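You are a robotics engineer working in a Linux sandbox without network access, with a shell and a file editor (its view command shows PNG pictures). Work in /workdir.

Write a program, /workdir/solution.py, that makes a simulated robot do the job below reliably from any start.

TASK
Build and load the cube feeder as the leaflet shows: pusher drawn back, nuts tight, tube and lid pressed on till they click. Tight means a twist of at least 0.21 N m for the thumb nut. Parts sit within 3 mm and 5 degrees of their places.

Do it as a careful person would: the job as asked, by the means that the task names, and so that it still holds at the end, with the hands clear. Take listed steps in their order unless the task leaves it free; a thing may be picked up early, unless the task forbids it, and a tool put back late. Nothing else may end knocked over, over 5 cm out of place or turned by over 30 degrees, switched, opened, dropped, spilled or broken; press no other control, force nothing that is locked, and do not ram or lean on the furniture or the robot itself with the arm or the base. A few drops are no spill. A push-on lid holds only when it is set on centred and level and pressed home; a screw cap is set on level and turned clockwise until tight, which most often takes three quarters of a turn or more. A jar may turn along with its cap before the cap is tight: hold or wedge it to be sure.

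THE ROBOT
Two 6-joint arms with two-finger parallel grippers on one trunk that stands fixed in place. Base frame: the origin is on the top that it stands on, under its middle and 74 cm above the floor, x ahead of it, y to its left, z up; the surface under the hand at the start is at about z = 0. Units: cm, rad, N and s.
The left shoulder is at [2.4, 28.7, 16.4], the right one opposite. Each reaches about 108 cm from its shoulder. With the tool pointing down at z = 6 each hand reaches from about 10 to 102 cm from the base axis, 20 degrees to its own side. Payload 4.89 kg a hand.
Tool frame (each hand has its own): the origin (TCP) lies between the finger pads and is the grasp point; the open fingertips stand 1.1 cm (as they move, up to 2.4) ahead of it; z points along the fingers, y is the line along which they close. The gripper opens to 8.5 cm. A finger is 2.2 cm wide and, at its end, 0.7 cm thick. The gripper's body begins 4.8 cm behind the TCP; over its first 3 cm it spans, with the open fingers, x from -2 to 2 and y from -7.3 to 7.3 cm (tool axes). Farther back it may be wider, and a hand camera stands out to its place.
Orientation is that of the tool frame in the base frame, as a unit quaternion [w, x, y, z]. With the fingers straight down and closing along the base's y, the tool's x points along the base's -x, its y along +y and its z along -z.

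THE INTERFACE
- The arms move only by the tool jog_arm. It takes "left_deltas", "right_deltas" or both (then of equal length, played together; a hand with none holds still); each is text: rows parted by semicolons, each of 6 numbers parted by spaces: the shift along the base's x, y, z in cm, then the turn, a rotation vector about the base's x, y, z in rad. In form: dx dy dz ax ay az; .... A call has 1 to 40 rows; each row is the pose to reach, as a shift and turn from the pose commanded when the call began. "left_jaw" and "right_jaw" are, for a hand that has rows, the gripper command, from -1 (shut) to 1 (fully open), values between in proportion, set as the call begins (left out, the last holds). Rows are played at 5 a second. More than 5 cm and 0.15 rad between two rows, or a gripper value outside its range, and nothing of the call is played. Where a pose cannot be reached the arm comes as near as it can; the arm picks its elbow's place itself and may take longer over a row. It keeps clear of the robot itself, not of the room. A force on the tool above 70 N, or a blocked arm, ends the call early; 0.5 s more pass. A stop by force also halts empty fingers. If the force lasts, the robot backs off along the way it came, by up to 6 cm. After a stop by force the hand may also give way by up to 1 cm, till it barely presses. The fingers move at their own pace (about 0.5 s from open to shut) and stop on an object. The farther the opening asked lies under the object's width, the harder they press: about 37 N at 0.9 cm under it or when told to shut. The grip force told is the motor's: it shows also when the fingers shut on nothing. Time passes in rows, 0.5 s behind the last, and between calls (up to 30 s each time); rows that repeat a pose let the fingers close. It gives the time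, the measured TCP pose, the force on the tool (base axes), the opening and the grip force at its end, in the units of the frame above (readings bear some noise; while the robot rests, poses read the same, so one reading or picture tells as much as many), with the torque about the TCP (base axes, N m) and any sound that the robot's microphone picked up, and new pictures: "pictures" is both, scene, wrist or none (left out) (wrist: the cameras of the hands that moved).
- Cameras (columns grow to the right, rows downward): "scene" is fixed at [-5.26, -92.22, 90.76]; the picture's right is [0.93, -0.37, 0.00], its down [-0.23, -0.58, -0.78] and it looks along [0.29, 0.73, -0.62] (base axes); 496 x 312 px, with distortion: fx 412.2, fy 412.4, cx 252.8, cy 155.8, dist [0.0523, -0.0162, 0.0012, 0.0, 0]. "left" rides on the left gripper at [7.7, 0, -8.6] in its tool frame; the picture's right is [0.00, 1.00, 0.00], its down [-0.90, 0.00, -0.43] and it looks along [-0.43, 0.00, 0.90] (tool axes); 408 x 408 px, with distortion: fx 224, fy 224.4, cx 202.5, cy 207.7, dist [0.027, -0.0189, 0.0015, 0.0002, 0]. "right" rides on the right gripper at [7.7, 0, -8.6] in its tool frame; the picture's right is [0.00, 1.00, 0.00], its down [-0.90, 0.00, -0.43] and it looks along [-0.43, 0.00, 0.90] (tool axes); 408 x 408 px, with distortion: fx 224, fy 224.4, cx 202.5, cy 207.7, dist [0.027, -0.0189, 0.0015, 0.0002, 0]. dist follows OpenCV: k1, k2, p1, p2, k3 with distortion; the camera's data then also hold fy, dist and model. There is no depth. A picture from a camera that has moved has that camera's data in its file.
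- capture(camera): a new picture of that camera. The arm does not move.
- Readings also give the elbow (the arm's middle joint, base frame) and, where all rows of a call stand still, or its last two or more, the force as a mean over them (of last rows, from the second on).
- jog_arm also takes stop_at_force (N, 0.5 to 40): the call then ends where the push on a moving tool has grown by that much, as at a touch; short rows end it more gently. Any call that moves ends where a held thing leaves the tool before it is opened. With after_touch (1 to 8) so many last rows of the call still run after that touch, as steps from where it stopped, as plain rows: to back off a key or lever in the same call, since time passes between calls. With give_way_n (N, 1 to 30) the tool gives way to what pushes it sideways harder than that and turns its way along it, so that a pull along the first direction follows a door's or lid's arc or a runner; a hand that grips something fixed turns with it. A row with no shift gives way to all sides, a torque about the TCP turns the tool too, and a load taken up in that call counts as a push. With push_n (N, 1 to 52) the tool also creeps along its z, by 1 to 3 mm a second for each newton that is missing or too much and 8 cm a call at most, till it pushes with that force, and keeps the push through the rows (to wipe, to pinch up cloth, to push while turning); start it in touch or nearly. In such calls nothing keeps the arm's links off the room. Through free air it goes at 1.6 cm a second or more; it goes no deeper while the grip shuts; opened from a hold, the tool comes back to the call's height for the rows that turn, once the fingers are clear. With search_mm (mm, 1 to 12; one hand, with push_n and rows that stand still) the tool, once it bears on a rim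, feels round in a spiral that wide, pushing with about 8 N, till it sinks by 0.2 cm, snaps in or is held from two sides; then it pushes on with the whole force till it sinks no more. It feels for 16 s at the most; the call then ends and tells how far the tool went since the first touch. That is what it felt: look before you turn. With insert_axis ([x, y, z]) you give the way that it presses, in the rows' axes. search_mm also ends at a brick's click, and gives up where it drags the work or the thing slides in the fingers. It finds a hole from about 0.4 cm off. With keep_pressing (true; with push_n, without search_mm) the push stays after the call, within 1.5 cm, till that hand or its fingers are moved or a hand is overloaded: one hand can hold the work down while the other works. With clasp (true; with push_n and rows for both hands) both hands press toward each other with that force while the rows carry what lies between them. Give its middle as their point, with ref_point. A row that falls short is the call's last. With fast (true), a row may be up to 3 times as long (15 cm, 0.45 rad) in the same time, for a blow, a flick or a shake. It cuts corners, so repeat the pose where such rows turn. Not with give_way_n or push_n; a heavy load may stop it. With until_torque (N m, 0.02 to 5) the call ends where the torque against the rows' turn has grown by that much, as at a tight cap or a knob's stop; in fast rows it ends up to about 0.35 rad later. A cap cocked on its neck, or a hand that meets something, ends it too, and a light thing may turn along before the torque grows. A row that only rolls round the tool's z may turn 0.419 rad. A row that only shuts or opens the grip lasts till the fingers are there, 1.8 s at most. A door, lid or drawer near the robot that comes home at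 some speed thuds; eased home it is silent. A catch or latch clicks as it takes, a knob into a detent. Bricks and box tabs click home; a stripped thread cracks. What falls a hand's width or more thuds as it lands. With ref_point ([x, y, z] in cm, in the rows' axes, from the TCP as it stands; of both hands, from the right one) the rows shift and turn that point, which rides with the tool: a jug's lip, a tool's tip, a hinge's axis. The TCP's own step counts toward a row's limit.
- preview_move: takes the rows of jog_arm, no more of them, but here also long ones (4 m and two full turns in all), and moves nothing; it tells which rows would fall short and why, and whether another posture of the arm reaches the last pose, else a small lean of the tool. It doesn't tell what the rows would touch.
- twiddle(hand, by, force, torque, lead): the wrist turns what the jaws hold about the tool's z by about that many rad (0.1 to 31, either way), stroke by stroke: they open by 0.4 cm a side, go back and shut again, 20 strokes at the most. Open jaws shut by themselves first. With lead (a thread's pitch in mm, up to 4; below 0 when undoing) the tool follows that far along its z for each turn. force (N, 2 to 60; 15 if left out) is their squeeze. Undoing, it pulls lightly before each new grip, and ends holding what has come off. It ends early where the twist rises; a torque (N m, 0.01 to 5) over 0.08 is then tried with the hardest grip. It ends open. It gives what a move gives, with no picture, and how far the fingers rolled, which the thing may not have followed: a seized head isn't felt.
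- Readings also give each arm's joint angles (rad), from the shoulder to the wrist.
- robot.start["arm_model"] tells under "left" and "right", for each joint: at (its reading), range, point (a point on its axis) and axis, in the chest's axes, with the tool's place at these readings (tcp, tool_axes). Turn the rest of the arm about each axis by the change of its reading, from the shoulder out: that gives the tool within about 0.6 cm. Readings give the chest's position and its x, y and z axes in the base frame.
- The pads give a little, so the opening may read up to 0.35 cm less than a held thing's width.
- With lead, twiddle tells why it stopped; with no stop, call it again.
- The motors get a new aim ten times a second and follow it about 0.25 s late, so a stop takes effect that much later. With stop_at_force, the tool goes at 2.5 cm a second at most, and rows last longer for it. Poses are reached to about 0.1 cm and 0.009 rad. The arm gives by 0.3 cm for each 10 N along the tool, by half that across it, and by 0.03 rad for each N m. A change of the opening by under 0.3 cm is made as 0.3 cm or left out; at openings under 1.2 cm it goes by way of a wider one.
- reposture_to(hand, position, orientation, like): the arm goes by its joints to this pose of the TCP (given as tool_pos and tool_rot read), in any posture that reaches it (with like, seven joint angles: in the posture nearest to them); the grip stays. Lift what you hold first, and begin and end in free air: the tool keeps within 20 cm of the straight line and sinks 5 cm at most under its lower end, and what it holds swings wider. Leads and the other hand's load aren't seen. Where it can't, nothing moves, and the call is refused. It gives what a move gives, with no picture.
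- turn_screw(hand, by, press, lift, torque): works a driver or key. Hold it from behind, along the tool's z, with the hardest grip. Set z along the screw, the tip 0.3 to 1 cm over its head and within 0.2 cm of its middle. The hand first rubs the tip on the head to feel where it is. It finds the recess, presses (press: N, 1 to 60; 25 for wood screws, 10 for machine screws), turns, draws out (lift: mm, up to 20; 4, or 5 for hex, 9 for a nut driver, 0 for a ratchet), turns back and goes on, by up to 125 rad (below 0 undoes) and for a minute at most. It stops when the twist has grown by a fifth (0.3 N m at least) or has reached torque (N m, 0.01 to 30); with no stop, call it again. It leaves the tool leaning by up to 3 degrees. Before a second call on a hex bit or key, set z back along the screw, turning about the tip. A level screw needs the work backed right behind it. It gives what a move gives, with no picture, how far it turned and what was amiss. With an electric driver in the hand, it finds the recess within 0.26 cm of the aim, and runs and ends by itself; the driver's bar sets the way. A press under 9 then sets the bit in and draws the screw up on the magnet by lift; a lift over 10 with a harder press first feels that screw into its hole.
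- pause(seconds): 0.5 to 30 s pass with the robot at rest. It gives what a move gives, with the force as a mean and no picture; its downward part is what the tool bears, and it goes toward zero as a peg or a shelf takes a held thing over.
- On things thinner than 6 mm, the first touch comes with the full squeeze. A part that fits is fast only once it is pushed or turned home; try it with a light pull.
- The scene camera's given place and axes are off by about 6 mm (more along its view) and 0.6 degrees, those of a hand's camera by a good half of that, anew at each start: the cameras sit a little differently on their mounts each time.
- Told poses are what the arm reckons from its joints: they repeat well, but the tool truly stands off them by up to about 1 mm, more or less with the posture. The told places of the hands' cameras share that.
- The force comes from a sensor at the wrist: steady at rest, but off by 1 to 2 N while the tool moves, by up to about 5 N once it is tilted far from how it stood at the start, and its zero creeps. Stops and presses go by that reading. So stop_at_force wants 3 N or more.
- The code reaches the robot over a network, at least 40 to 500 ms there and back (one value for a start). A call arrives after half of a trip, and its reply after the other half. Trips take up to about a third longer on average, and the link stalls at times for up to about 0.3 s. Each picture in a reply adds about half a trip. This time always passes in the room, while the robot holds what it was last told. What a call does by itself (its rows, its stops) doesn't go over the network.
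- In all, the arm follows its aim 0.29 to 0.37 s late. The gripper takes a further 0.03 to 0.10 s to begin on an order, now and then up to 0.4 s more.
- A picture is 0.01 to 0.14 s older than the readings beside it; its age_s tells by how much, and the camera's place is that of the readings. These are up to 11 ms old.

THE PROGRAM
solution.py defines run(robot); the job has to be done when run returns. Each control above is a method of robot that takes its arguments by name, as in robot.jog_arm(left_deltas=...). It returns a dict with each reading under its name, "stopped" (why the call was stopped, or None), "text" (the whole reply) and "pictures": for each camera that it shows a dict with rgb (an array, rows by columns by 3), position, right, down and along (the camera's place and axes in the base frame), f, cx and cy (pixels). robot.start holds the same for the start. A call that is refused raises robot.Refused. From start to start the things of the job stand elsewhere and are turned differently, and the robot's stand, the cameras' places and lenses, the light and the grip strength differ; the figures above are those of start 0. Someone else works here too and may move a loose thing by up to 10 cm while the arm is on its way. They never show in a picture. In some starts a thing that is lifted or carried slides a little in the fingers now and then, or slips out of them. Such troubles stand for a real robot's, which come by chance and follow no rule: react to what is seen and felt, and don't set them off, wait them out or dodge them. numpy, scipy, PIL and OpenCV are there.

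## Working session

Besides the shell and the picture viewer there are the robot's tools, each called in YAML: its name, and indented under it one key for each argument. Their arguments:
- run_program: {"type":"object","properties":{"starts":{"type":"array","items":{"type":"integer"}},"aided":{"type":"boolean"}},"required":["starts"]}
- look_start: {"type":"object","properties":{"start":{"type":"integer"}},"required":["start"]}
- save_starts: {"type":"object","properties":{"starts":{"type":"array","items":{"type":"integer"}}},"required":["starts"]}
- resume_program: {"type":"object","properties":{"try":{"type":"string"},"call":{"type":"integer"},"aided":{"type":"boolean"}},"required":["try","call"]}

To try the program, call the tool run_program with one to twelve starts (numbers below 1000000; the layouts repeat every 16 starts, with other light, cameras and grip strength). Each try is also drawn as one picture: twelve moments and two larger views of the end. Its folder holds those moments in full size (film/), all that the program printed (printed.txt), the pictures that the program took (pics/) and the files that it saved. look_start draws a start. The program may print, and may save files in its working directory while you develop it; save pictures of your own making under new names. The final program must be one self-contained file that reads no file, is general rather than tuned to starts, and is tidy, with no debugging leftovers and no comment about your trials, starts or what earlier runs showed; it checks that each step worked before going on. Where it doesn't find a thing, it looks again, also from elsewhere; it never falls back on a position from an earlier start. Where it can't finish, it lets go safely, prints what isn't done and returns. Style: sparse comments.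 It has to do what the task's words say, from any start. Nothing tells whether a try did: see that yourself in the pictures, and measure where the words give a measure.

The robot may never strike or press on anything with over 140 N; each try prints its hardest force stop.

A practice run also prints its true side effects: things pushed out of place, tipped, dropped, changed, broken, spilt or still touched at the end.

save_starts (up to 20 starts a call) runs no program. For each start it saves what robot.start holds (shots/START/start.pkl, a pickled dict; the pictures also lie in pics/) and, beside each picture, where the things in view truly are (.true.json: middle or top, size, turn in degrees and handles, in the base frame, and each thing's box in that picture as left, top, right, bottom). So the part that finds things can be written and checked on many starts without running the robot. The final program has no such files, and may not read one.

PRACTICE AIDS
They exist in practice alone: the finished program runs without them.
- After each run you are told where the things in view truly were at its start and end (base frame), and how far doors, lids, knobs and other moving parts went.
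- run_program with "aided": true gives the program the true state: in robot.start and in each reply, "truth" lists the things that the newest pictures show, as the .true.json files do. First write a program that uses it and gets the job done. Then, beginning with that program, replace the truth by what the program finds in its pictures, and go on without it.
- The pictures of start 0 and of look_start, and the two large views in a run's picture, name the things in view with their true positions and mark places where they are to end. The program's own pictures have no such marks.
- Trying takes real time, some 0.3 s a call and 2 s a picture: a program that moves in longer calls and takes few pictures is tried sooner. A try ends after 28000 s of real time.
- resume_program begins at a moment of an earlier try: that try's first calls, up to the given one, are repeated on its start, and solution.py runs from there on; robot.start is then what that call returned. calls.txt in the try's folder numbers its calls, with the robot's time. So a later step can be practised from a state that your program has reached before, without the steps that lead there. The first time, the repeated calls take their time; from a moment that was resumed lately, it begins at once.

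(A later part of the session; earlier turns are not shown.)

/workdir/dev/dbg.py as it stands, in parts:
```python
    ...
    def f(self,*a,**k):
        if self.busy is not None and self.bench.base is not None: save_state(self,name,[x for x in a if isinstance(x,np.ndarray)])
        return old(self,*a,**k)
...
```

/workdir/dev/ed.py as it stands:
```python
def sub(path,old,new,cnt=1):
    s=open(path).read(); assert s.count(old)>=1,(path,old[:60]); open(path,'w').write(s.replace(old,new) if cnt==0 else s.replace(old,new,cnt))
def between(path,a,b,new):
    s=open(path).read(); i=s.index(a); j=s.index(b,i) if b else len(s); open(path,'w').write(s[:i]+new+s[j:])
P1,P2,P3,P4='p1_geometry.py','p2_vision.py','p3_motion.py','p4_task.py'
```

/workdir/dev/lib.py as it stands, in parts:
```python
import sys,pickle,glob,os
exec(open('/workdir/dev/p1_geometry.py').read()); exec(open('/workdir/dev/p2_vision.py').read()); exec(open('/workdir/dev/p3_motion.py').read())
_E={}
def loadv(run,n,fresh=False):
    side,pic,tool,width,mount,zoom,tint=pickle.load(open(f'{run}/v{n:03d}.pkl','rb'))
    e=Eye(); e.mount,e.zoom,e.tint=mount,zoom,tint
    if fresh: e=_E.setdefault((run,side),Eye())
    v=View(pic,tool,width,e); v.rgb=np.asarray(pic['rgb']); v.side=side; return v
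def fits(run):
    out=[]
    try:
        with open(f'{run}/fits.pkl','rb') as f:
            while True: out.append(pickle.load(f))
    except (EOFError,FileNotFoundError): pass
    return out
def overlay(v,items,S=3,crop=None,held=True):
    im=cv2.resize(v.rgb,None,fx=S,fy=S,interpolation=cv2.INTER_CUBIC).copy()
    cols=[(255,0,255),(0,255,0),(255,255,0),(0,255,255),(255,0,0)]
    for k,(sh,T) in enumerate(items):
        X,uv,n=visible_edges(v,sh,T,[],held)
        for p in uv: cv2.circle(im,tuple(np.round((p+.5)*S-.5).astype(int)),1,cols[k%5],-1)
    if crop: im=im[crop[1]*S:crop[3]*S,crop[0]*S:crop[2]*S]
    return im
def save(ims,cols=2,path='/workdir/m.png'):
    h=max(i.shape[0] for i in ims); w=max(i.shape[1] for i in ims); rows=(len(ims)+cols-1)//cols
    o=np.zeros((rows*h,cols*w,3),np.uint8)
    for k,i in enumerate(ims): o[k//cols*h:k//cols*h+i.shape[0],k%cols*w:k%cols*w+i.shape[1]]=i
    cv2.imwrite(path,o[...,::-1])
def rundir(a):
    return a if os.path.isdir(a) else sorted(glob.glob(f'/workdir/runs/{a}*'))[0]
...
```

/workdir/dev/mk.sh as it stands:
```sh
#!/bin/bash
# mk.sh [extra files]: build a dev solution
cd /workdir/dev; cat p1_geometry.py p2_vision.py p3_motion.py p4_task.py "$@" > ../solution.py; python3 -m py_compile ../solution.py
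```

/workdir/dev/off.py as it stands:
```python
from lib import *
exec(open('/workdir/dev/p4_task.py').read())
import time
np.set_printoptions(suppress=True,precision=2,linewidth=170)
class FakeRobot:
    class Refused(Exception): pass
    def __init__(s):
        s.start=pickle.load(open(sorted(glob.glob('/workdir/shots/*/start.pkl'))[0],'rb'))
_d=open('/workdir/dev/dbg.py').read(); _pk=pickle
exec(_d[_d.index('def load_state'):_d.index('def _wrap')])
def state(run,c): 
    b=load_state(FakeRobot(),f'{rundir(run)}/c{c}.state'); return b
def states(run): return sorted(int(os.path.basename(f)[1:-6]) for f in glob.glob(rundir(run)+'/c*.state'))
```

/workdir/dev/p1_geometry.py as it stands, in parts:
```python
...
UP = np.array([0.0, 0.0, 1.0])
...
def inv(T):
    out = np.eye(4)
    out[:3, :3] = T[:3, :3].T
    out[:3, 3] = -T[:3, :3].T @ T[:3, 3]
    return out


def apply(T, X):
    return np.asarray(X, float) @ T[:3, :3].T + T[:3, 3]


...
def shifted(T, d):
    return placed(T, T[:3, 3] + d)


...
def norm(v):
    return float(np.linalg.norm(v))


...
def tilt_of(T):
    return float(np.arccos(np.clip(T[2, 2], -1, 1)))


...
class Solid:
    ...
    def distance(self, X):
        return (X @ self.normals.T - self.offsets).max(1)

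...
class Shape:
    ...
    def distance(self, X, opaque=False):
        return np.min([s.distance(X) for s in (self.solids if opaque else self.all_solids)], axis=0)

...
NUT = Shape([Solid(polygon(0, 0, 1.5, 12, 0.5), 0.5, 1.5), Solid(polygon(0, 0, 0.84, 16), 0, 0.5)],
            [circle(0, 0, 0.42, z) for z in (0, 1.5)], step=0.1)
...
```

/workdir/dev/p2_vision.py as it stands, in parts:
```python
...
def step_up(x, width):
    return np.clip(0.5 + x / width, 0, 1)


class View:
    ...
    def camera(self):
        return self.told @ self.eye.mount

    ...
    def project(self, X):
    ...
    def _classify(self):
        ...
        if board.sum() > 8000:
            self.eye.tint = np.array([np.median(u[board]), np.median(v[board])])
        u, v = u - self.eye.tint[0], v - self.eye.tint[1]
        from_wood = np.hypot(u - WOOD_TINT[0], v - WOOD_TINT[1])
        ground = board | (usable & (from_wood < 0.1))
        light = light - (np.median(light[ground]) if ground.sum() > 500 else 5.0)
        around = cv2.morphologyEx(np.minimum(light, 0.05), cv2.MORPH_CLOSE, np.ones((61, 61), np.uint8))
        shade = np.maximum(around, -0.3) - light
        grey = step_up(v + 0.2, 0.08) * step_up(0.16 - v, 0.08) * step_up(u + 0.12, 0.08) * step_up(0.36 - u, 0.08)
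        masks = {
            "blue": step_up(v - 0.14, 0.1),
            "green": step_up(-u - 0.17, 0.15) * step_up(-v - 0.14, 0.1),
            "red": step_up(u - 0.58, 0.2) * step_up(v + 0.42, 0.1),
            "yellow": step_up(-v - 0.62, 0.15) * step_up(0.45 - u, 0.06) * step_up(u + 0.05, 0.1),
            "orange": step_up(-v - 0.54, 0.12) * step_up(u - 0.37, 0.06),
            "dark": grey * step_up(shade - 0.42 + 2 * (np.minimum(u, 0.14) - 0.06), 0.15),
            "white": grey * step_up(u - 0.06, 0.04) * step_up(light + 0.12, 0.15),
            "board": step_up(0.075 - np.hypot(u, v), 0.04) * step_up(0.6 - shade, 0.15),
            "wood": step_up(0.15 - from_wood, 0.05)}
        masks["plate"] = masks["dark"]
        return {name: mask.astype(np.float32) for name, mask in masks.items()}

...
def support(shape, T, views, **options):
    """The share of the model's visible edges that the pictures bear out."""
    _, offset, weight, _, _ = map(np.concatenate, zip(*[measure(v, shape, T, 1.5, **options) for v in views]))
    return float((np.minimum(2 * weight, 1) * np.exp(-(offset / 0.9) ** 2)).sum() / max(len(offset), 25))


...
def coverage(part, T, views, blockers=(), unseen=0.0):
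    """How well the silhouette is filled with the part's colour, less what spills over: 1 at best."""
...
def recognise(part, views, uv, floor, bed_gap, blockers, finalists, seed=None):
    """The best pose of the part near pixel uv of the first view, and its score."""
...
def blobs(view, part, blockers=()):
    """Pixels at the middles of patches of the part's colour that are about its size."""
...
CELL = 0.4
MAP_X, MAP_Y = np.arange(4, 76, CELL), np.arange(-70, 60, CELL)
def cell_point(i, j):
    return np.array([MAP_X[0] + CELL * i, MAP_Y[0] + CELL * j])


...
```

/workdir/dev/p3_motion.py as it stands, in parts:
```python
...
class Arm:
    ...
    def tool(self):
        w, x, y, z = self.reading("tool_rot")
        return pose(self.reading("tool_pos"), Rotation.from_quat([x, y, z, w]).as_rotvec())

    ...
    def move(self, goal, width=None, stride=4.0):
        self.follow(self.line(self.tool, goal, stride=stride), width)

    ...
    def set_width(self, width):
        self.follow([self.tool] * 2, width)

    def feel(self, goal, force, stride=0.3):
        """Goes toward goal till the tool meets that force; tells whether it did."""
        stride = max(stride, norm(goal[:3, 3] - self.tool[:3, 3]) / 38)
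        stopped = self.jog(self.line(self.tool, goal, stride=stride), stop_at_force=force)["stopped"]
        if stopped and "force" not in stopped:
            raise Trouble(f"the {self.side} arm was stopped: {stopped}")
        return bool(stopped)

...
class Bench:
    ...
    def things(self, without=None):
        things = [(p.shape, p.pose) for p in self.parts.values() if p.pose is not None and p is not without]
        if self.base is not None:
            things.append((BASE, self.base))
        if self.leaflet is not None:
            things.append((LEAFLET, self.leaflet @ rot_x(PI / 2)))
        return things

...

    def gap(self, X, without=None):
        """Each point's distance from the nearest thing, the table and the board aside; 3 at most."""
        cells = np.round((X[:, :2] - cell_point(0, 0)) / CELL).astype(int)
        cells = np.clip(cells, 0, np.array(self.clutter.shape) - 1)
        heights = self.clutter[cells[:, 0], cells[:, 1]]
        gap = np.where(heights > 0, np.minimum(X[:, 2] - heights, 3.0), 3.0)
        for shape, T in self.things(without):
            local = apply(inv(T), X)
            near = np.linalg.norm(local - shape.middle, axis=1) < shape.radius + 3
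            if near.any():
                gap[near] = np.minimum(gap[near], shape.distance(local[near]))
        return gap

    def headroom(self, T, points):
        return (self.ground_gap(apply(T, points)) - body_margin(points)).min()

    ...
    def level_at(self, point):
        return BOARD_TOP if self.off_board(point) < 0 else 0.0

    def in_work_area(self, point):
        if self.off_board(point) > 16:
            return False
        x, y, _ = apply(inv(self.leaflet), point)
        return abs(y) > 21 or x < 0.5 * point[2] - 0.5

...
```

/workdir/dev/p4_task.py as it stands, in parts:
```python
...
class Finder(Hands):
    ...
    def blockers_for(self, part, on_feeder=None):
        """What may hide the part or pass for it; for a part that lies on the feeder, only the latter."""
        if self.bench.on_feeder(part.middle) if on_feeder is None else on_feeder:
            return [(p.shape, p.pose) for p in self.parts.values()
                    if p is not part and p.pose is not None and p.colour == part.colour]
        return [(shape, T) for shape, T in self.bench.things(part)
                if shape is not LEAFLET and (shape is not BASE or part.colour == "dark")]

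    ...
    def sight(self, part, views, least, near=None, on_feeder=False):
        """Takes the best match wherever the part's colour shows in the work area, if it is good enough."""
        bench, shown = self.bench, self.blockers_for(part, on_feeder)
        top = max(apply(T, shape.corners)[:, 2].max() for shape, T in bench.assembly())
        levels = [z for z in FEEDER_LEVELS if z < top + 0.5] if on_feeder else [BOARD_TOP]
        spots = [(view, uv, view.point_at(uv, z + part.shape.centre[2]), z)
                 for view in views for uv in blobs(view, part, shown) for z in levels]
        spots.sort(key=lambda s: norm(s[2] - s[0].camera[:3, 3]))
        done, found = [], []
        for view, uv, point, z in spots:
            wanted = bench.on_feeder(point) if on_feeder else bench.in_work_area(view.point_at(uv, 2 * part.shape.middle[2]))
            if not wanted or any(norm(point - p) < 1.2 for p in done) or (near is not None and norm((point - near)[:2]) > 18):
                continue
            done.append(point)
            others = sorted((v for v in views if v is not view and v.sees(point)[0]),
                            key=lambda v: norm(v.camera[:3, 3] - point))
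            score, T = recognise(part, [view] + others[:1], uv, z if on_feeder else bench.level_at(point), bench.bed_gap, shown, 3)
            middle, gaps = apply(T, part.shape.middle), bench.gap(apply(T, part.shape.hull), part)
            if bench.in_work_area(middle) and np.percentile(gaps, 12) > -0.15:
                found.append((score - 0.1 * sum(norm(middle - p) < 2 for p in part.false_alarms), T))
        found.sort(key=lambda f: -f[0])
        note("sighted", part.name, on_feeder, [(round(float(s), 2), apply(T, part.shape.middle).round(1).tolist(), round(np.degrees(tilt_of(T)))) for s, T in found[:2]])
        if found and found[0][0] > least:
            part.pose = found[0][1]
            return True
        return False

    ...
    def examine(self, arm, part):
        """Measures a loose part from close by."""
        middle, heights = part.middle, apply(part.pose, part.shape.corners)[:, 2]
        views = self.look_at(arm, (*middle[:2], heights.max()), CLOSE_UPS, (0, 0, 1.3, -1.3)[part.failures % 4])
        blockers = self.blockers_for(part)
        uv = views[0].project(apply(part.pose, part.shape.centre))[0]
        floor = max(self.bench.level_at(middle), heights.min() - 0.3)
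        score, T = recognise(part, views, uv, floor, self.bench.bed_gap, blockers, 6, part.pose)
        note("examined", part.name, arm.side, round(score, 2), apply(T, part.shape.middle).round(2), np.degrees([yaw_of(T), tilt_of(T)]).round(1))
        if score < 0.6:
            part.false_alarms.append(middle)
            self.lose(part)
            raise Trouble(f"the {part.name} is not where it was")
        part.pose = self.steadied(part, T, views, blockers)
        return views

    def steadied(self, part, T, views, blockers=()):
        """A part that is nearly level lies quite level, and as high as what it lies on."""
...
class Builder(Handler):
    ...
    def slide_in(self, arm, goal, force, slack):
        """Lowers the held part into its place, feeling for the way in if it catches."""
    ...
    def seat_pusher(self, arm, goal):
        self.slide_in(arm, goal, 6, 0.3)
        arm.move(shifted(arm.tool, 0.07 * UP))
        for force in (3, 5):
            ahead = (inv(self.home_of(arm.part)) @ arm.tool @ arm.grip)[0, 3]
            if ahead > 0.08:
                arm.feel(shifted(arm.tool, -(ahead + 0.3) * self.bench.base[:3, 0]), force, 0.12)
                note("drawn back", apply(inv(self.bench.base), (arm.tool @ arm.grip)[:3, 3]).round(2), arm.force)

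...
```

```bash
cd /workdir/runs; for d in 01[5-9]_* 02*; do [ -f $d/log.txt ] && awk -v d=$d '/in hand pusher/{f=1; ih=$0} /drawn back|TROUBLE|set down/{ if(f&&s) print d, s; f=0; s=""} f&&/lowered|pressed/{sub(/^[^\]]*\] /,""); gsub(/  +/," "); s=s" | "$0} f&&/ base /{b=$0; sub(/^[^\]]*\] /,"",b); gsub(/  +/," ",b); s=s" "b}' $d/log.txt; done | cut -c1-260
```

```text
018_start1  base 0.73 [-0.053 -0.08 -0.001] 0.05 | lowered [-0.04 0. -0.03] [-0.2 -0.4 0.9] base 0.77 [-0.011 0.019 -0.002] 0.15 base 0.78 [ 0.095 0.046 -0.001] -0.08
018_start4  base 0.83 [-0.02 -0.067 -0. ] -0.04 | lowered [ 0.01 -0.02 0.03] [0.5 0.1 0.8] base 0.74 [ 0.002 0.053 -0.001] -0.01 base 0.76 [ 0.062 -0.032 -0. ] 0.1
018_start7  base 0.79 [0.049 0.04 0. ] 0.01 | lowered [-0.05 0.03 0.03] [0.3 0.2 0.3] base 0.66 [-0.027 -0.005 -0. ] -0.01 base 0.7 [-0.012 -0.053 0. ] -0.0
019_start11  base 0.7 [ 0.02 0.047 -0.001] -0.09 | lowered [ 0.03 0.01 -0.03] [ 0.4 -0.1 0.3]
019_start3  base 0.72 [-0.036 -0.075 -0. ] 0.3 | lowered [ 0.04 -0.04 0.93] [ 0.8 -0.2 0.5] | pressed {} [ 0.05 -0.04 0.89] [ 1.5 -2.7 6.6] | pressed {'search_mm': 3} [ 0.26 -0.17 0.43] [ 0.9 -0.4 1.2]
019_start3  base 0.71 [ 0.037 0.037 -0.001] 0.05 | lowered [0.03 0.04 3.13] [ 0.1 4.7 -1.9] | pressed {} [0.05 0.01 2.72] [1.5 9.5 2.7] | pressed {'search_mm': 3} [0.11 0.36 2.47] [ 0.5 -0.6 1.1]
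019_start4  base 0.83 [-0.048 -0.075 -0. ] 0.01 | lowered [0.01 0.02 0.06] [0.3 0.3 0.9]
019_start8  base 0.73 [-0.005 0.044 -0.001] 0.0 | lowered [-0.01 -0.03 0. ] [ 0.2 -0.1 1.3]
021_start12  base 0.73 [ 0.038 0.016 -0.001] 0.08 | lowered [0.01 0.04 0.05] [0.5 0.1 1. ]
021_start13  base 0.73 [ 0.005 -0.016 -0. ] 0.14 | lowered [0.01 0.07 0.02] [-0.1 0.5 1.2]
021_start14  base 0.76 [ 0.016 -0.021 -0.001] 0.08 | lowered [ 0.03 0.01 -0.08] [0.2 0.2 0.8]
021_start6  base 0.82 [ 0.064 0.034 -0. ] 0.07 | lowered [ 0.02 0.03 -0.09] [0. 0. 0.5]
021_start9  base 0.75 [ 0.003 0.08 -0.001] -0.09 | lowered [-0.01 -0.05 0.01] [ 0.6 -0.6 0.9]
022_start12  base 0.73 [ 0.012 0.001 -0.001] 0.1 | lowered [-0.04 0.06 0.29] [0.4 0.1 1.1]
022_start14  base 0.76 [ 0.029 -0.031 -0. ] 0.05 | lowered [-0.06 0.03 -0.04] [0.2 0.4 1.2]
022_start6  base 0.79 [ 0.006 0.049 -0. ] -0.0 | lowered [ 0.06 -0.04 0.08] [0.1 0. 0.7]
022_start9  base 0.75 [ 0.017 0.015 -0.001] -0.11 | lowered [-0.02 -0. 2.6 ] [ 1.1 -0.2 -0.3] | pressed {} [ 0.02 -0.01 1.63] [ 0. -0.3 -0.2] | pressed {'search_mm': 3} [-0.28 0.02 -0.03] [-0.6 -2.1 7.8]
024_start15  base 0.74 [-0.045 -0.085 -0. ] 0.04 | lowered [ 0.06 0. -0.08] [0.5 0.2 0.4]
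024_start18  base 0.72 [-0.001 0.005 -0. ] -0.06 | lowered [ 0.01 -0.01 0.02] [-0.5 0.4 0.6]
024_start19  base 0.77 [ 0.01 0.006 -0. ] 0.61 | lowered [0.03 0.04 2.69] [0.7 0. 0.7] | pressed {} [0.04 0.02 2.63] [0.3 0.5 6.9] | pressed {'search_mm': 3} [-0.02 0.04 0.7 ] [0.3 0.4 0.1] | lowered again [-0.02 0.03 0.68] [0.1 0.3 0.7]
024_start19  base 0.78 [ 0.006 -0.03 -0.001] 0.05 | lowered [-0.05 -0.01 0.5 ] [-0.1 -0.5 1.3] | pressed {} [-0.03 0.01 0.46] [-0.7 -0.3 5.6] | pressed {'search_mm': 3} [-0.09 -0.06 0.4 ] [0.3 2. 4.8]
024_start19  base 0.75 [ 0.015 -0.049 -0.001] 0.06 | lowered [-0. 0.04 -0.04] [ 0.3 -0.6 1. ]
024_start24  base 0.74 [-0.021 0.037 -0.001] 0.05 | lowered [0.04 0. 0.02] [ 0.6 -0.9 0.6]
024_start29  base 0.7 [-0.026 -0.048 -0. ] -0.0 | lowered [0.03 0.02 2.65] [ 0.5 -0.3 0.8] | pressed {} [ 0.04 -0. 2.64] [-0.6 1. 5.4] | pressed {'search_mm': 3} [0.02 0.17 0.41] [-0.3 0.4 0.9] | lowered again [0.01 0.07 0.38] [ 0.3 -0.2 1.4]
024_start29  base 0.75 [ 0.014 -0.124 -0. ] 0.08 | lowered [-0.01 -0.04 -0.05] [ 0.2 -0.3 0.8]
024_start37  base 0.77 [-0.069 0.024 -0. ] -0.04 | lowered [-0.01 -0.01 -0.13] [-0.2 -0.3 0.6]
```

```bash
cd /workdir/dev; cp p2_vision.py p2_old.txt; cat > bench_dark.py <<'E'
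from off import *
import sys
runs=[d for d in sorted(glob.glob('/workdir/runs/02[124]_*')+glob.glob('/workdir/runs/019_*')) if os.path.exists(d+'/v003.pkl') and glob.glob(d+'/c*.state')]
LOG=[]
def note(*w): LOG.append(w)
out=[]
for R in runs:
    try: b=state(R,states(R)[0])
    except Exception as e: print(R,'x',e); continue
    views=[loadv(R,n) for n in (0,1,2,3)]
    for v in views: v.eye=b.arms[v.side].eye
    b.bench.clutter[:]=0
    for n in ('lid','first nut','second nut'): b.parts[n].pose=None
    LOG.clear()
    for n in ('lid','first nut','second nut'): b.sight(b.parts[n],views,0.55)
    F=fits(R); cov={}
    for name in('NUT','LID'):
        p=b.parts['lid' if name=='LID' else 'first nut']; seen={}
        for nm,T,vs,s in F:
            if nm==name and len(vs)==2 and s>seen.get(tuple(vs),(0.55,))[0] and T[2,3]<3.5: seen[tuple(vs)]=(s,T)
        cov[name]=[round(coverage(p,T,[loadv(R,n) for n in vs]),2) for vs,(s,T) in seen.items()][:4]
    print(os.path.basename(R)[:11].ljust(11),[[(f[0],f[2]) for f in w[3]][:1+(w[1]!='first nut')] for w in LOG],cov,flush=True)
E
time python3 bench_dark.py > old.txt; cat old.txt
```

```text
sighted lid False [(0.81, [38.3, -28.0, 2.4], 6), (0.47, [53.8, -14.2, 3.8], 66)]
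sighted first nut False [(0.86, [39.3, 1.8, 1.9], 8), (0.8, [41.7, 24.0, 1.2], 25)]
sighted second nut False [(0.8, [41.7, 24.0, 1.2], 25), (0.64, [51.5, 0.2, 1.5], 109)]
019_start11 [] {'NUT': [0.9, 0.9, 0.87, 0.89], 'LID': [0.92]}
sighted lid False [(0.59, [23.5, -29.3, 2.0], 9), (0.35, [24.0, -28.0, 1.3], 160)]
sighted first nut False [(0.89, [38.6, 14.8, 1.9], 5), (0.8, [43.9, 24.3, 1.2], 24)]
sighted second nut False [(0.8, [43.9, 24.3, 1.2], 24), (0.44, [13.1, -40.1, 1.5], 69)]
019_start3  [] {'NUT': [], 'LID': []}
sighted lid False [(0.77, [50.9, -32.5, 2.1], 13), (0.73, [50.9, -32.6, 2.1], 14)]
sighted first nut False [(0.89, [24.8, 6.0, 1.9], 2), (0.89, [24.8, 6.0, 1.9], 3)]
sighted second nut False [(0.7, [33.7, 23.9, 1.5], 54), (0.41, [23.4, 18.8, 1.7], 130)]
019_start4  [] {'NUT': [0.88, 0.82, 0.89], 'LID': [0.92, 0.95]}
sighted lid False [(0.83, [23.4, -21.8, 2.3], 20), (0.5, [23.4, 20.7, 3.0], 73)]
sighted first nut False [(0.85, [45.3, 16.6, 1.9], 8), (0.54, [23.1, 21.7, 1.3], 96)]
sighted second nut False [(0.54, [23.1, 21.7, 1.3], 96), (0.47, [51.0, 41.6, 1.5], 110)]
019_start8  [] {'NUT': [0.65, -0.2, -0.14, 0.65], 'LID': []}
sighted lid False [(0.82, [35.7, -25.9, 2.3], 5), (0.38, [27.4, 27.5, 2.7], 129)]
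sighted first nut False [(0.88, [44.9, 13.6, 1.9], 7), (0.88, [44.9, 13.7, 1.9], 8)]
sighted second nut False [(0.82, [26.8, 7.7, 1.9], 13), (0.81, [26.8, 7.7, 1.9], 13)]
021_start12 [] {'NUT': [0.89, 0.87], 'LID': [0.94]}
sighted lid False [(0.78, [46.5, -38.5, 2.5], 1), (0.44, [27.7, 14.7, 3.4], 99)]
sighted first nut False [(0.89, [36.7, 2.8, 2.0], 3), (0.86, [45.2, -14.8, 2.1], 3)]
sighted second nut False [(0.86, [45.2, -14.8, 2.1], 3), (0.86, [45.2, -14.8, 2.1], 5)]
021_start13 [] {'NUT': [], 'LID': []}
sighted lid False [(0.84, [25.6, -25.1, 2.5], 3), (0.34, [24.4, -0.9, 3.3], 87)]
sighted first nut False [(0.85, [23.8, 6.6, 1.9], 1), (0.84, [23.7, 6.6, 1.9], 3)]
sighted second nut False [(0.82, [24.4, -0.9, 1.9], 7), (0.82, [24.4, -0.9, 1.9], 6)]
021_start14 [] {'NUT': [0.88, 0.84], 'LID': [0.94]}
sighted lid False [(0.8, [23.7, -19.5, 2.2], 18), (0.31, [40.5, 15.8, 3.9], 95)]
sighted first nut False [(0.82, [40.9, 15.1, 1.8], 7), (0.82, [35.0, 12.5, 1.9], 1)]
sighted second nut False [(0.82, [35.0, 12.5, 1.9], 1), (0.48, [13.3, -41.1, 1.4], 56)]
021_start2  [] {'NUT': [], 'LID': []}
sighted lid False [(0.85, [21.3, -12.2, 2.7], 5), (0.43, [18.9, 3.6, 3.4], 68)]
sighted first nut False [(0.86, [34.6, 11.0, 1.8], 9), (0.54, [18.3, 3.8, 1.3], 71)]
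sighted second nut False [(0.54, [18.3, 3.8, 1.3], 71), (0.38, [48.2, 41.2, 1.6], 71)]
021_start6  [] {'NUT': [0.85, 0.81, 0.84], 'LID': [0.93]}
sighted lid False [(0.79, [22.6, -12.5, 1.7], 21), (0.32, [28.3, -3.2, 3.7], 90)]
sighted first nut False [(0.87, [45.1, 14.5, 2.0], 9), (0.83, [27.8, -4.1, 1.7], 3)]
sighted second nut False [(0.83, [27.8, -4.1, 1.7], 3), (0.82, [27.8, -4.1, 1.7], 3)]
021_start9  [] {'NUT': [0.85, 0.65, 0.72, 0.85], 'LID': [0.89, 0.94]}
sighted lid False [(0.81, [35.7, -25.9, 2.3], 5), (0.4, [13.1, -41.2, 1.8], 122)]
sighted first nut False [(0.88, [44.9, 13.6, 1.9], 9), (0.88, [44.9, 13.6, 1.9], 9)]
sighted second nut False [(0.8, [26.9, 7.7, 1.9], 14), (0.8, [26.9, 7.7, 1.9], 14)]
022_start12 [] {'NUT': [0.91, 0.89, 0.86, 0.91], 'LID': [0.94, 0.86, 0.87, 0.91]}
sighted lid False [(0.8, [25.6, -25.2, 2.4], 8), (0.4, [50.7, 37.1, 3.9], 69)]
sighted first nut False [(0.86, [24.4, -0.9, 1.8], 2), (0.86, [23.8, 6.6, 1.9], 1)]
sighted second nut False [(0.86, [23.8, 6.6, 1.9], 1), (0.86, [23.8, 6.6, 1.9], 2)]
022_start14 [] {'NUT': [0.85, 0.9, 0.89, 0.88], 'LID': [0.95, 0.93, 0.96]}
sighted lid False [(0.86, [21.3, -12.2, 2.8], 2), (0.3, [34.9, 10.6, 4.4], 98)]
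sighted first nut False [(0.87, [34.5, 11.0, 1.9], 9), (0.57, [18.3, 3.8, 1.3], 68)]
sighted second nut False [(0.57, [18.3, 3.8, 1.3], 68), (0.46, [12.9, -39.5, 1.2], 54)]
022_start6  [] {'NUT': [0.8, 0.84, 0.84, 0.84], 'LID': [0.92]}
sighted lid False [(0.78, [22.6, -12.5, 1.8], 22), (0.34, [35.1, 11.0, 3.5], 79)]
sighted first nut False [(0.87, [45.1, 14.5, 2.0], 9), (0.87, [45.1, 14.4, 2.0], 10)]
sighted second nut False [(0.82, [27.8, -4.1, 1.8], 3), (0.82, [27.8, -4.1, 1.8], 3)]
022_start9  [] {'NUT': [0.92, 0.9, 0.86, 0.91], 'LID': [0.89, 0.95]}
sighted lid False [(0.77, [34.8, -33.4, 2.0], 22), (0.33, [34.8, -33.2, 0.5], 176)]
sighted first nut False [(0.86, [25.3, 0.6, 2.0], 4), (0.86, [25.3, 0.6, 2.0], 3)]
sighted second nut False [(0.8, [46.7, 7.1, 1.7], 15), (0.39, [50.2, 35.8, 2.0], 73)]
024_start15 [] {'NUT': [0.86, 0.86], 'LID': [0.9, 0.94]}
sighted lid False [(0.82, [23.5, -19.4, 2.1], 17), (0.32, [40.4, 15.2, 3.5], 87)]
sighted first nut False [(0.87, [40.6, 15.1, 2.0], 9), (0.85, [40.6, 15.1, 2.2], 2)]
sighted second nut False [(0.85, [34.8, 12.4, 1.9], 4), (0.35, [12.9, -39.9, 1.4], 37)]
024_start18 [] {'NUT': [0.85, 0.84], 'LID': [0.85, 0.89, 0.96]}
sighted lid False [(0.78, [23.0, -29.1, 2.2], 20), (0.38, [24.2, -28.1, 2.6], 160)]
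sighted first nut False [(0.88, [38.6, 14.6, 1.9], 8), (0.82, [43.9, 24.1, 1.0], 24)]
sighted second nut False [(0.82, [43.9, 24.1, 1.0], 24), (0.62, [23.8, 22.9, 1.2], 119)]
024_start19 [] {'NUT': [0.88, 0.84, 0.87], 'LID': [0.92, 0.93]}
sighted lid False [(0.83, [23.3, -21.7, 2.4], 20), (0.39, [12.4, -40.5, 1.5], 136)]
sighted first nut False [(0.88, [45.2, 16.5, 2.1], 7), (0.86, [45.2, 16.5, 2.1], 1)]
sighted second nut False [(0.57, [22.8, 21.7, 1.3], 81), (0.47, [45.7, 26.5, 2.3], 136)]
024_start24 [] {'NUT': [0.9, 0.86, 0.92], 'LID': [0.93, 0.94]}
sighted lid False [(0.86, [46.4, -38.3, 2.5], 1), (0.32, [44.3, -14.9, 4.1], 83)]
sighted first nut False [(0.87, [45.0, -14.7, 2.8], 9), (0.86, [36.6, 3.0, 2.1], 1)]
sighted second nut False [(0.86, [36.6, 3.0, 2.1], 1), (0.33, [12.8, -41.5, 0.6], 29)]
024_start29 [] {'NUT': [0.9, 0.84, 0.83], 'LID': [0.95]}
sighted lid False [(0.77, [50.2, -41.9, 2.0], 16), (0.4, [51.1, 28.2, 2.9], 69)]
sighted first nut False [(0.81, [26.0, -4.8, 1.9], 11), (0.81, [26.0, -4.8, 1.9], 11)]
sighted second nut False [(0.52, [22.8, 7.2, 1.9], 49), (0.38, [13.2, -40.9, 1.4], 27)]
024_start37 [] {'NUT': [0.01, 0.88, 0.53, 0.63], 'LID': []}
real	3m35.931s
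user	3m35.557s
sys	0m0.268s
```

```bash
cd /workdir/dev; python3 - <<'E'
from ed import *
P2='/workdir/dev/p2_vision.py'
sub(P2,'''            "dark": grey * step_up(shade - 0.42 + 2 * (np.minimum(u, 0.14) - 0.06), 0.15),
''','''            "dark": np.maximum(grey * step_up(shade - shadow, 0.15), dull * step_up(shade - 1.25, 0.3)),
''')
sub(P2,'''        grey = step_up(v + 0.2, 0.08) * step_up(0.16 - v, 0.08) * step_up(u + 0.12, 0.08) * step_up(0.36 - u, 0.08)
''','''        shadow = np.interp(u, (-0.2, 0.14, 0.19, 0.27), (0.94, 0.26, 0.3, 1.0))  # how dark the ground gets in that hue
        dull = step_up(v + 0.38, 0.08) * step_up(0.16 - v, 0.08) * step_up(u + 0.12, 0.08) * step_up(0.36 - u, 0.08)
        grey = dull * step_up(v + 0.2, 0.08)
''')
E
sed -i 's/^def note(\*w): LOG.append(w)/import off; off.note=lambda *w: LOG.append(w)/' bench_dark.py
time python3 bench_dark.py > new.txt; cut -c1-220 new.txt
```

```text
019_start11 [[(0.81, 6), (0.49, 66)], [(0.86, 8)], [(0.81, 25), (0.63, 109)]] {'NUT': [0.9, 0.9, 0.88, 0.89], 'LID': [0.92]}
019_start3  [[(0.6, 9), (0.38, 143)], [(0.89, 5)], [(0.79, 24), (0.37, 23)]] {'NUT': [], 'LID': []}
019_start4  [[(0.77, 13), (0.73, 14)], [(0.86, 1)], [(0.71, 54), (0.34, 8)]] {'NUT': [0.88, 0.83, 0.89], 'LID': [0.91, 0.95]}
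019_start8  [[(0.82, 20), (0.43, 89)], [(0.85, 8)], [(0.61, 62), (0.6, 45)]] {'NUT': [0.65, 0.06, 0.07, 0.66], 'LID': []}
021_start12 [[(0.82, 5), (0.38, 130)], [(0.88, 7)], [(0.82, 13), (0.81, 13)]] {'NUT': [0.89, 0.87], 'LID': [0.94]}
021_start13 [[(0.78, 0), (0.38, 87)], [(0.89, 3)], [(0.86, 3), (0.86, 5)]] {'NUT': [], 'LID': []}
021_start14 [[(0.84, 4), (0.34, 87)], [(0.86, 1)], [(0.82, 6), (0.82, 7)]] {'NUT': [0.88, 0.84], 'LID': [0.94]}
021_start2  [[(0.79, 18), (0.3, 95)], [(0.82, 7)], [(0.82, 1), (0.37, 54)]] {'NUT': [], 'LID': []}
021_start6  [[(0.84, 5), (0.3, 98)], [(0.86, 9)], [(0.58, 70), (0.29, 61)]] {'NUT': [0.85, 0.84, 0.84], 'LID': [0.92]}
021_start9  [[(0.79, 21), (0.32, 90)], [(0.87, 9)], [(0.83, 3), (0.82, 3)]] {'NUT': [0.85, 0.65, 0.73, 0.85], 'LID': [0.91, 0.94]}
022_start12 [[(0.82, 5), (0.39, 129)], [(0.88, 9)], [(0.8, 14), (0.8, 14)]] {'NUT': [0.91, 0.89, 0.86, 0.91], 'LID': [0.94, 0.86, 0.88, 0.92]}
022_start14 [[(0.8, 8), (0.33, 84)], [(0.86, 2)], [(0.86, 1), (0.85, 1)]] {'NUT': [0.85, 0.9, 0.89, 0.88], 'LID': [0.95, 0.93, 0.96]}
022_start6  [[(0.87, 3), (0.36, 74)], [(0.87, 9)], [(0.61, 74), (0.28, 62)]] {'NUT': [0.83, 0.84, 0.84, 0.84], 'LID': [0.92]}
022_start9  [[(0.78, 22), (0.34, 79)], [(0.87, 9)], [(0.82, 3), (0.82, 3)]] {'NUT': [0.92, 0.9, 0.86, 0.91], 'LID': [0.9, 0.95]}
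024_start15 [[(0.8, 22), (0.36, 81)], [(0.84, 3)], [(0.8, 15), (0.32, 99)]] {'NUT': [0.86, 0.86], 'LID': [0.91, 0.94]}
024_start18 [[(0.84, 17), (0.32, 87)], [(0.87, 9)], [(0.85, 4), (0.15, 105)]] {'NUT': [0.85, 0.84], 'LID': [0.9, 0.91, 0.96]}
024_start19 [[(0.79, 20), (0.29, 97)], [(0.87, 8)], [(0.82, 24), (0.28, 29)]] {'NUT': [0.88, 0.88, 0.87], 'LID': [0.9, 0.93]}
024_start24 [[(0.83, 20), (0.39, 75)], [(0.88, 7)], [(0.58, 81), (0.47, 136)]] {'NUT': [0.9, 0.86, 0.92], 'LID': [0.92, 0.94]}
024_start29 [[(0.86, 1), (0.32, 83)], [(0.87, 9)], [(0.86, 1), (0.33, 31)]] {'NUT': [0.9, 0.84, 0.83], 'LID': [0.95]}
024_start37 [[(0.77, 16), (0.33, 87)], [(0.81, 11)], [(0.65, 51), (0.27, 82)]] {'NUT': [-0.01, 0.88, 0.44, 0.66], 'LID': []}
real	2m13.238s
user	2m13.117s
sys	0m0.264s
```

```bash
cd /workdir/dev; cat > t1.py <<'E'
from off import *
ims=[]
for run,pt in (('024_start37',(22.2,7.2,1.5)),('024_start24',(22.8,21.7,1.4)),('021_start6',(18.3,3.8,1.4)),('019_start4',(33.7,23.9,1.5))):
    R=rundir(run); pt=np.array(pt)
    b=state(run,states(run)[0]); part=b.parts['second nut']
    views=[loadv(R,n) for n in (0,1,2,3)]
    for v in views: v.eye=b.arms[v.side].eye
    V=sorted(views,key=lambda v:norm(v.camera[:3,3]-pt))[:2]
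    uv=min(blobs(V[0],part),key=lambda u:norm(u-V[0].project(pt)[0]))
    for fin in (3,8):
        t=time.time(); s,T=recognise(part,V,uv,0.0,b.bench.bed_gap,b.blockers_for(part,False),fin)
        print(run,fin,round(s,2),apply(T,NUT.middle),np.degrees(tilt_of(T)).round(), round(coverage(part,T,V),2), round(support(NUT,T,V),2),round(time.time()-t,1))
        for v in V:
            u=v.project(pt)[0].astype(int); c=(u[0]-22,u[1]-22,u[0]+22,u[1]+22)
            ims.append(overlay(v,[(NUT,T)],5,c))
    for v in V:
        u=v.project(pt)[0].astype(int)
        m=v.masks['dark'][u[1]-22:u[1]+22,u[0]-22:u[0]+22]
        ims.append(cv2.resize(np.dstack([m*255]*3).astype(np.uint8),None,fx=5,fy=5,interpolation=0))
save(ims,6)
E
python3 t1.py
```

```text
024_start37 3 0.65 [22.29  7.17  1.32] 51.0 0.7 0.62 0.3
024_start37 8 0.72 [22.36  7.17  1.4 ] 89.0 0.69 0.79 0.7
024_start24 3 0.58 [22.78 21.64  1.32] 81.0 0.61 0.58 0.3
024_start24 8 0.69 [23.08 21.65  1.46] 53.0 0.58 0.82 0.7
021_start6 3 0.58 [18.31  3.82  1.25] 70.0 0.64 0.59 0.5
021_start6 8 0.61 [18.24  3.91  1.45] 64.0 0.52 0.74 1.1
019_start4 3 0.71 [33.74 23.88  1.47] 54.0 0.65 0.77 0.5
019_start4 8 0.71 [33.74 23.88  1.47] 54.0 0.65 0.77 1.1
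```

View /workdir/m.png

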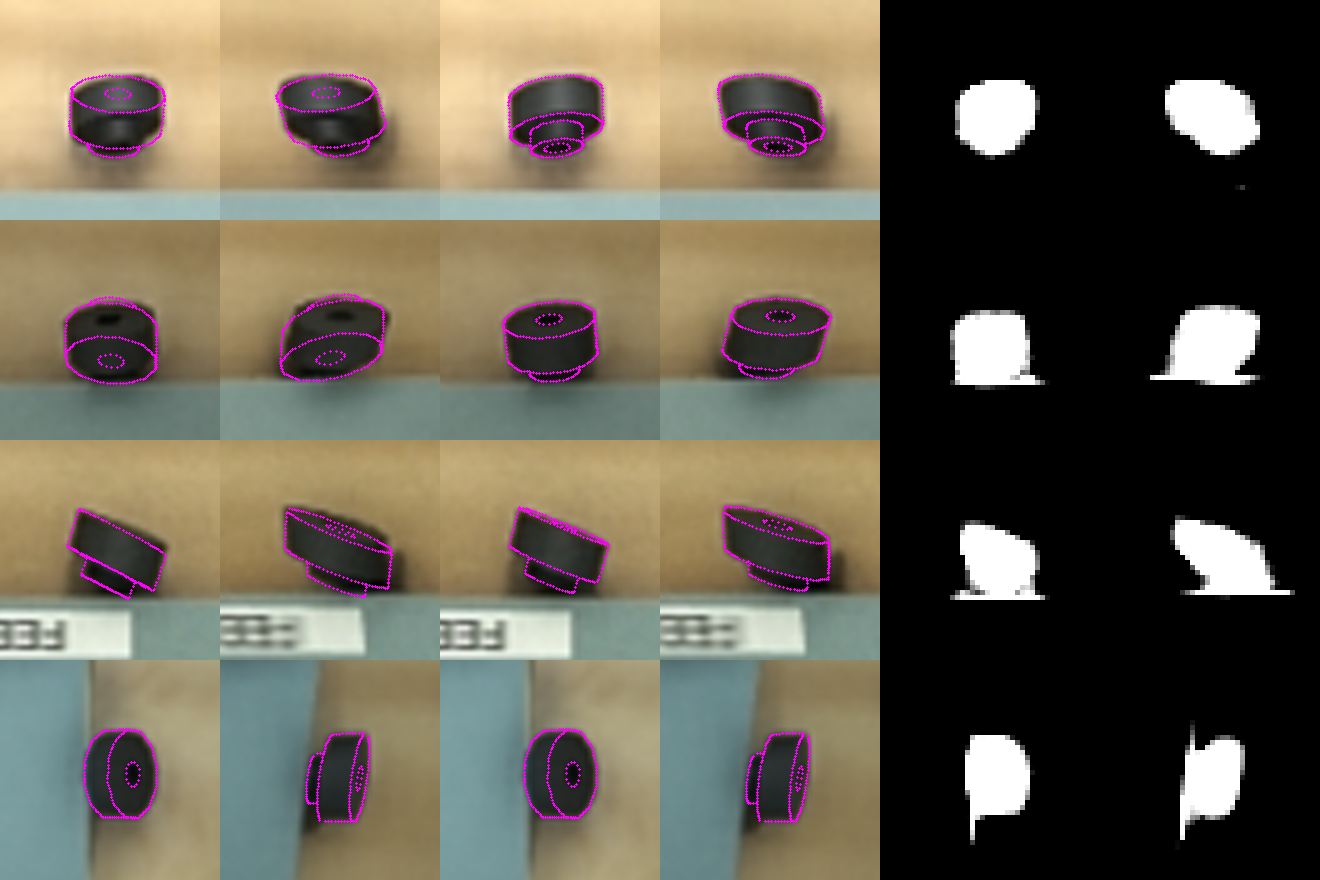

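```bash
cd /workdir/dev; python3 - <<'E'
from ed import *
P3='/workdir/dev/p3_motion.py'
sub(P4,'''            score, T = recognise(part, [view] + others[:1], uv, z if on_feeder else bench.level_at(point), bench.bed_gap, shown, 3)
            middle, gaps = apply(T, part.shape.middle), bench.gap(apply(T, part.shape.hull), part)
            if bench.in_work_area(middle) and np.percentile(gaps, 12) > -0.15:
                found.append((score - 0.1 * sum(norm(middle - p) < 2 for p in part.false_alarms), T))
''','''            floor = z if on_feeder else bench.level_at(point)
            for finalists in (3, 9):
                score, T = recognise(part, [view] + others[:1], uv, floor, bench.bed_gap, shown, finalists)
                if not 0.4 < score < 0.75:
                    break
            middle, gaps = apply(T, part.shape.middle), bench.part_gap(apply(T, part.shape.hull), part)
            doubts = sum(norm(middle - p) < 2 for p in part.false_alarms) + bench.cluttered(middle)
            if bench.in_work_area(middle) and np.percentile(gaps, 12) > -0.15:
                found.append((score - 0.1 * doubts, T))
''')
sub(P4,'''self.bench.bed_gap, blockers, 6, part.pose)''','''self.bench.bed_gap, blockers, 10, part.pose)''')
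sub(P4,'''        part.pose = self.steadied(part, T, views, blockers)
        return views
''','''        part.pose = self.steadied(part, T, views, blockers)
        self.bench.claim(part)
        return views
''')
between(P3,'''    def gap(self, X, without=None):''','''    def headroom''','''    def clutter_height(self, X):
        cells = np.round((X[:, :2] - cell_point(0, 0)) / CELL).astype(int)
        return self.clutter[tuple(np.clip(cells, 0, np.array(self.clutter.shape) - 1).T)]

    def cluttered(self, point):
        return bool(self.clutter_height(point[None])[0] > 0)

    def claim(self, part):
        """What was taken for clutter where the part lies was the part itself."""
        if self.cluttered(part.middle):
            x, y, _ = part.middle
            self.clutter[np.hypot(MAP_X[:, None] - x, MAP_Y - y) < part.shape.radius + 1.3] = 0

    def part_gap(self, X, without=None):
        """Each point's distance from the nearest known thing; 3 at most."""
        gap = np.full(len(X), 3.0)
        for shape, T in self.things(without):
            local = apply(inv(T), X)
            near = np.linalg.norm(local - shape.middle, axis=1) < shape.radius + 3
            if near.any():
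                gap[near] = np.minimum(gap[near], shape.distance(local[near]))
        return gap

    def gap(self, X, without=None):
        heights = self.clutter_height(X)
        return np.minimum(self.part_gap(X, without), np.where(heights > 0, X[:, 2] - heights, 3.0))

''')
sub(P4,'''        self.slide_in(arm, goal, 6, 0.3)
        arm.move(shifted(arm.tool, 0.07 * UP))
''','''        self.slide_in(arm, goal, 6, 1.3)
        if arm.tool[2, 3] > goal[2, 3] + 0.2:  # it rubs on a wall: let it sink by itself
            arm.set_width(arm.grasp.width + 0.7)
            arm.feel(goal, 4, 0.25)
            arm.set_width(0)
            note("let sink", (arm.tool[:3, 3] - goal[:3, 3]).round(2), arm.force, arm.width)
        arm.move(shifted(arm.tool, 0.07 * UP))
''')
E
cat ed.py; sed -n '/def clutter_height/,/def headroom/p' p3_motion.py | tail -8; ./mk.sh dbg.py x1.py; cat x1.py
```

```text
def sub(path,old,new,cnt=1):
    s=open(path).read(); assert s.count(old)>=1,(path,old[:60]); open(path,'w').write(s.replace(old,new) if cnt==0 else s.replace(old,new,cnt))
def between(path,a,b,new):
    s=open(path).read(); i=s.index(a); j=s.index(b,i) if b else len(s); open(path,'w').write(s[:i]+new+s[j:])
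P1,P2,P3,P4='p1_geometry.py','p2_vision.py','p3_motion.py','p4_task.py'
                gap[near] = np.minimum(gap[near], shape.distance(local[near]))
        return gap

    def gap(self, X, without=None):
        heights = self.clutter_height(X)
        return np.minimum(self.part_gap(X, without), np.where(heights > 0, X[:, 2] - heights, 3.0))

    def headroom(self, T, points):
```

```bash
cd /workdir/dev; sed -i 's/self.slide_in(arm, goal, 6, 1.3)/self.slide_in(arm, goal, 6, 1.0)/' p4_task.py; ./mk.sh dbg.py x1.py
```

```text
(no output)
```

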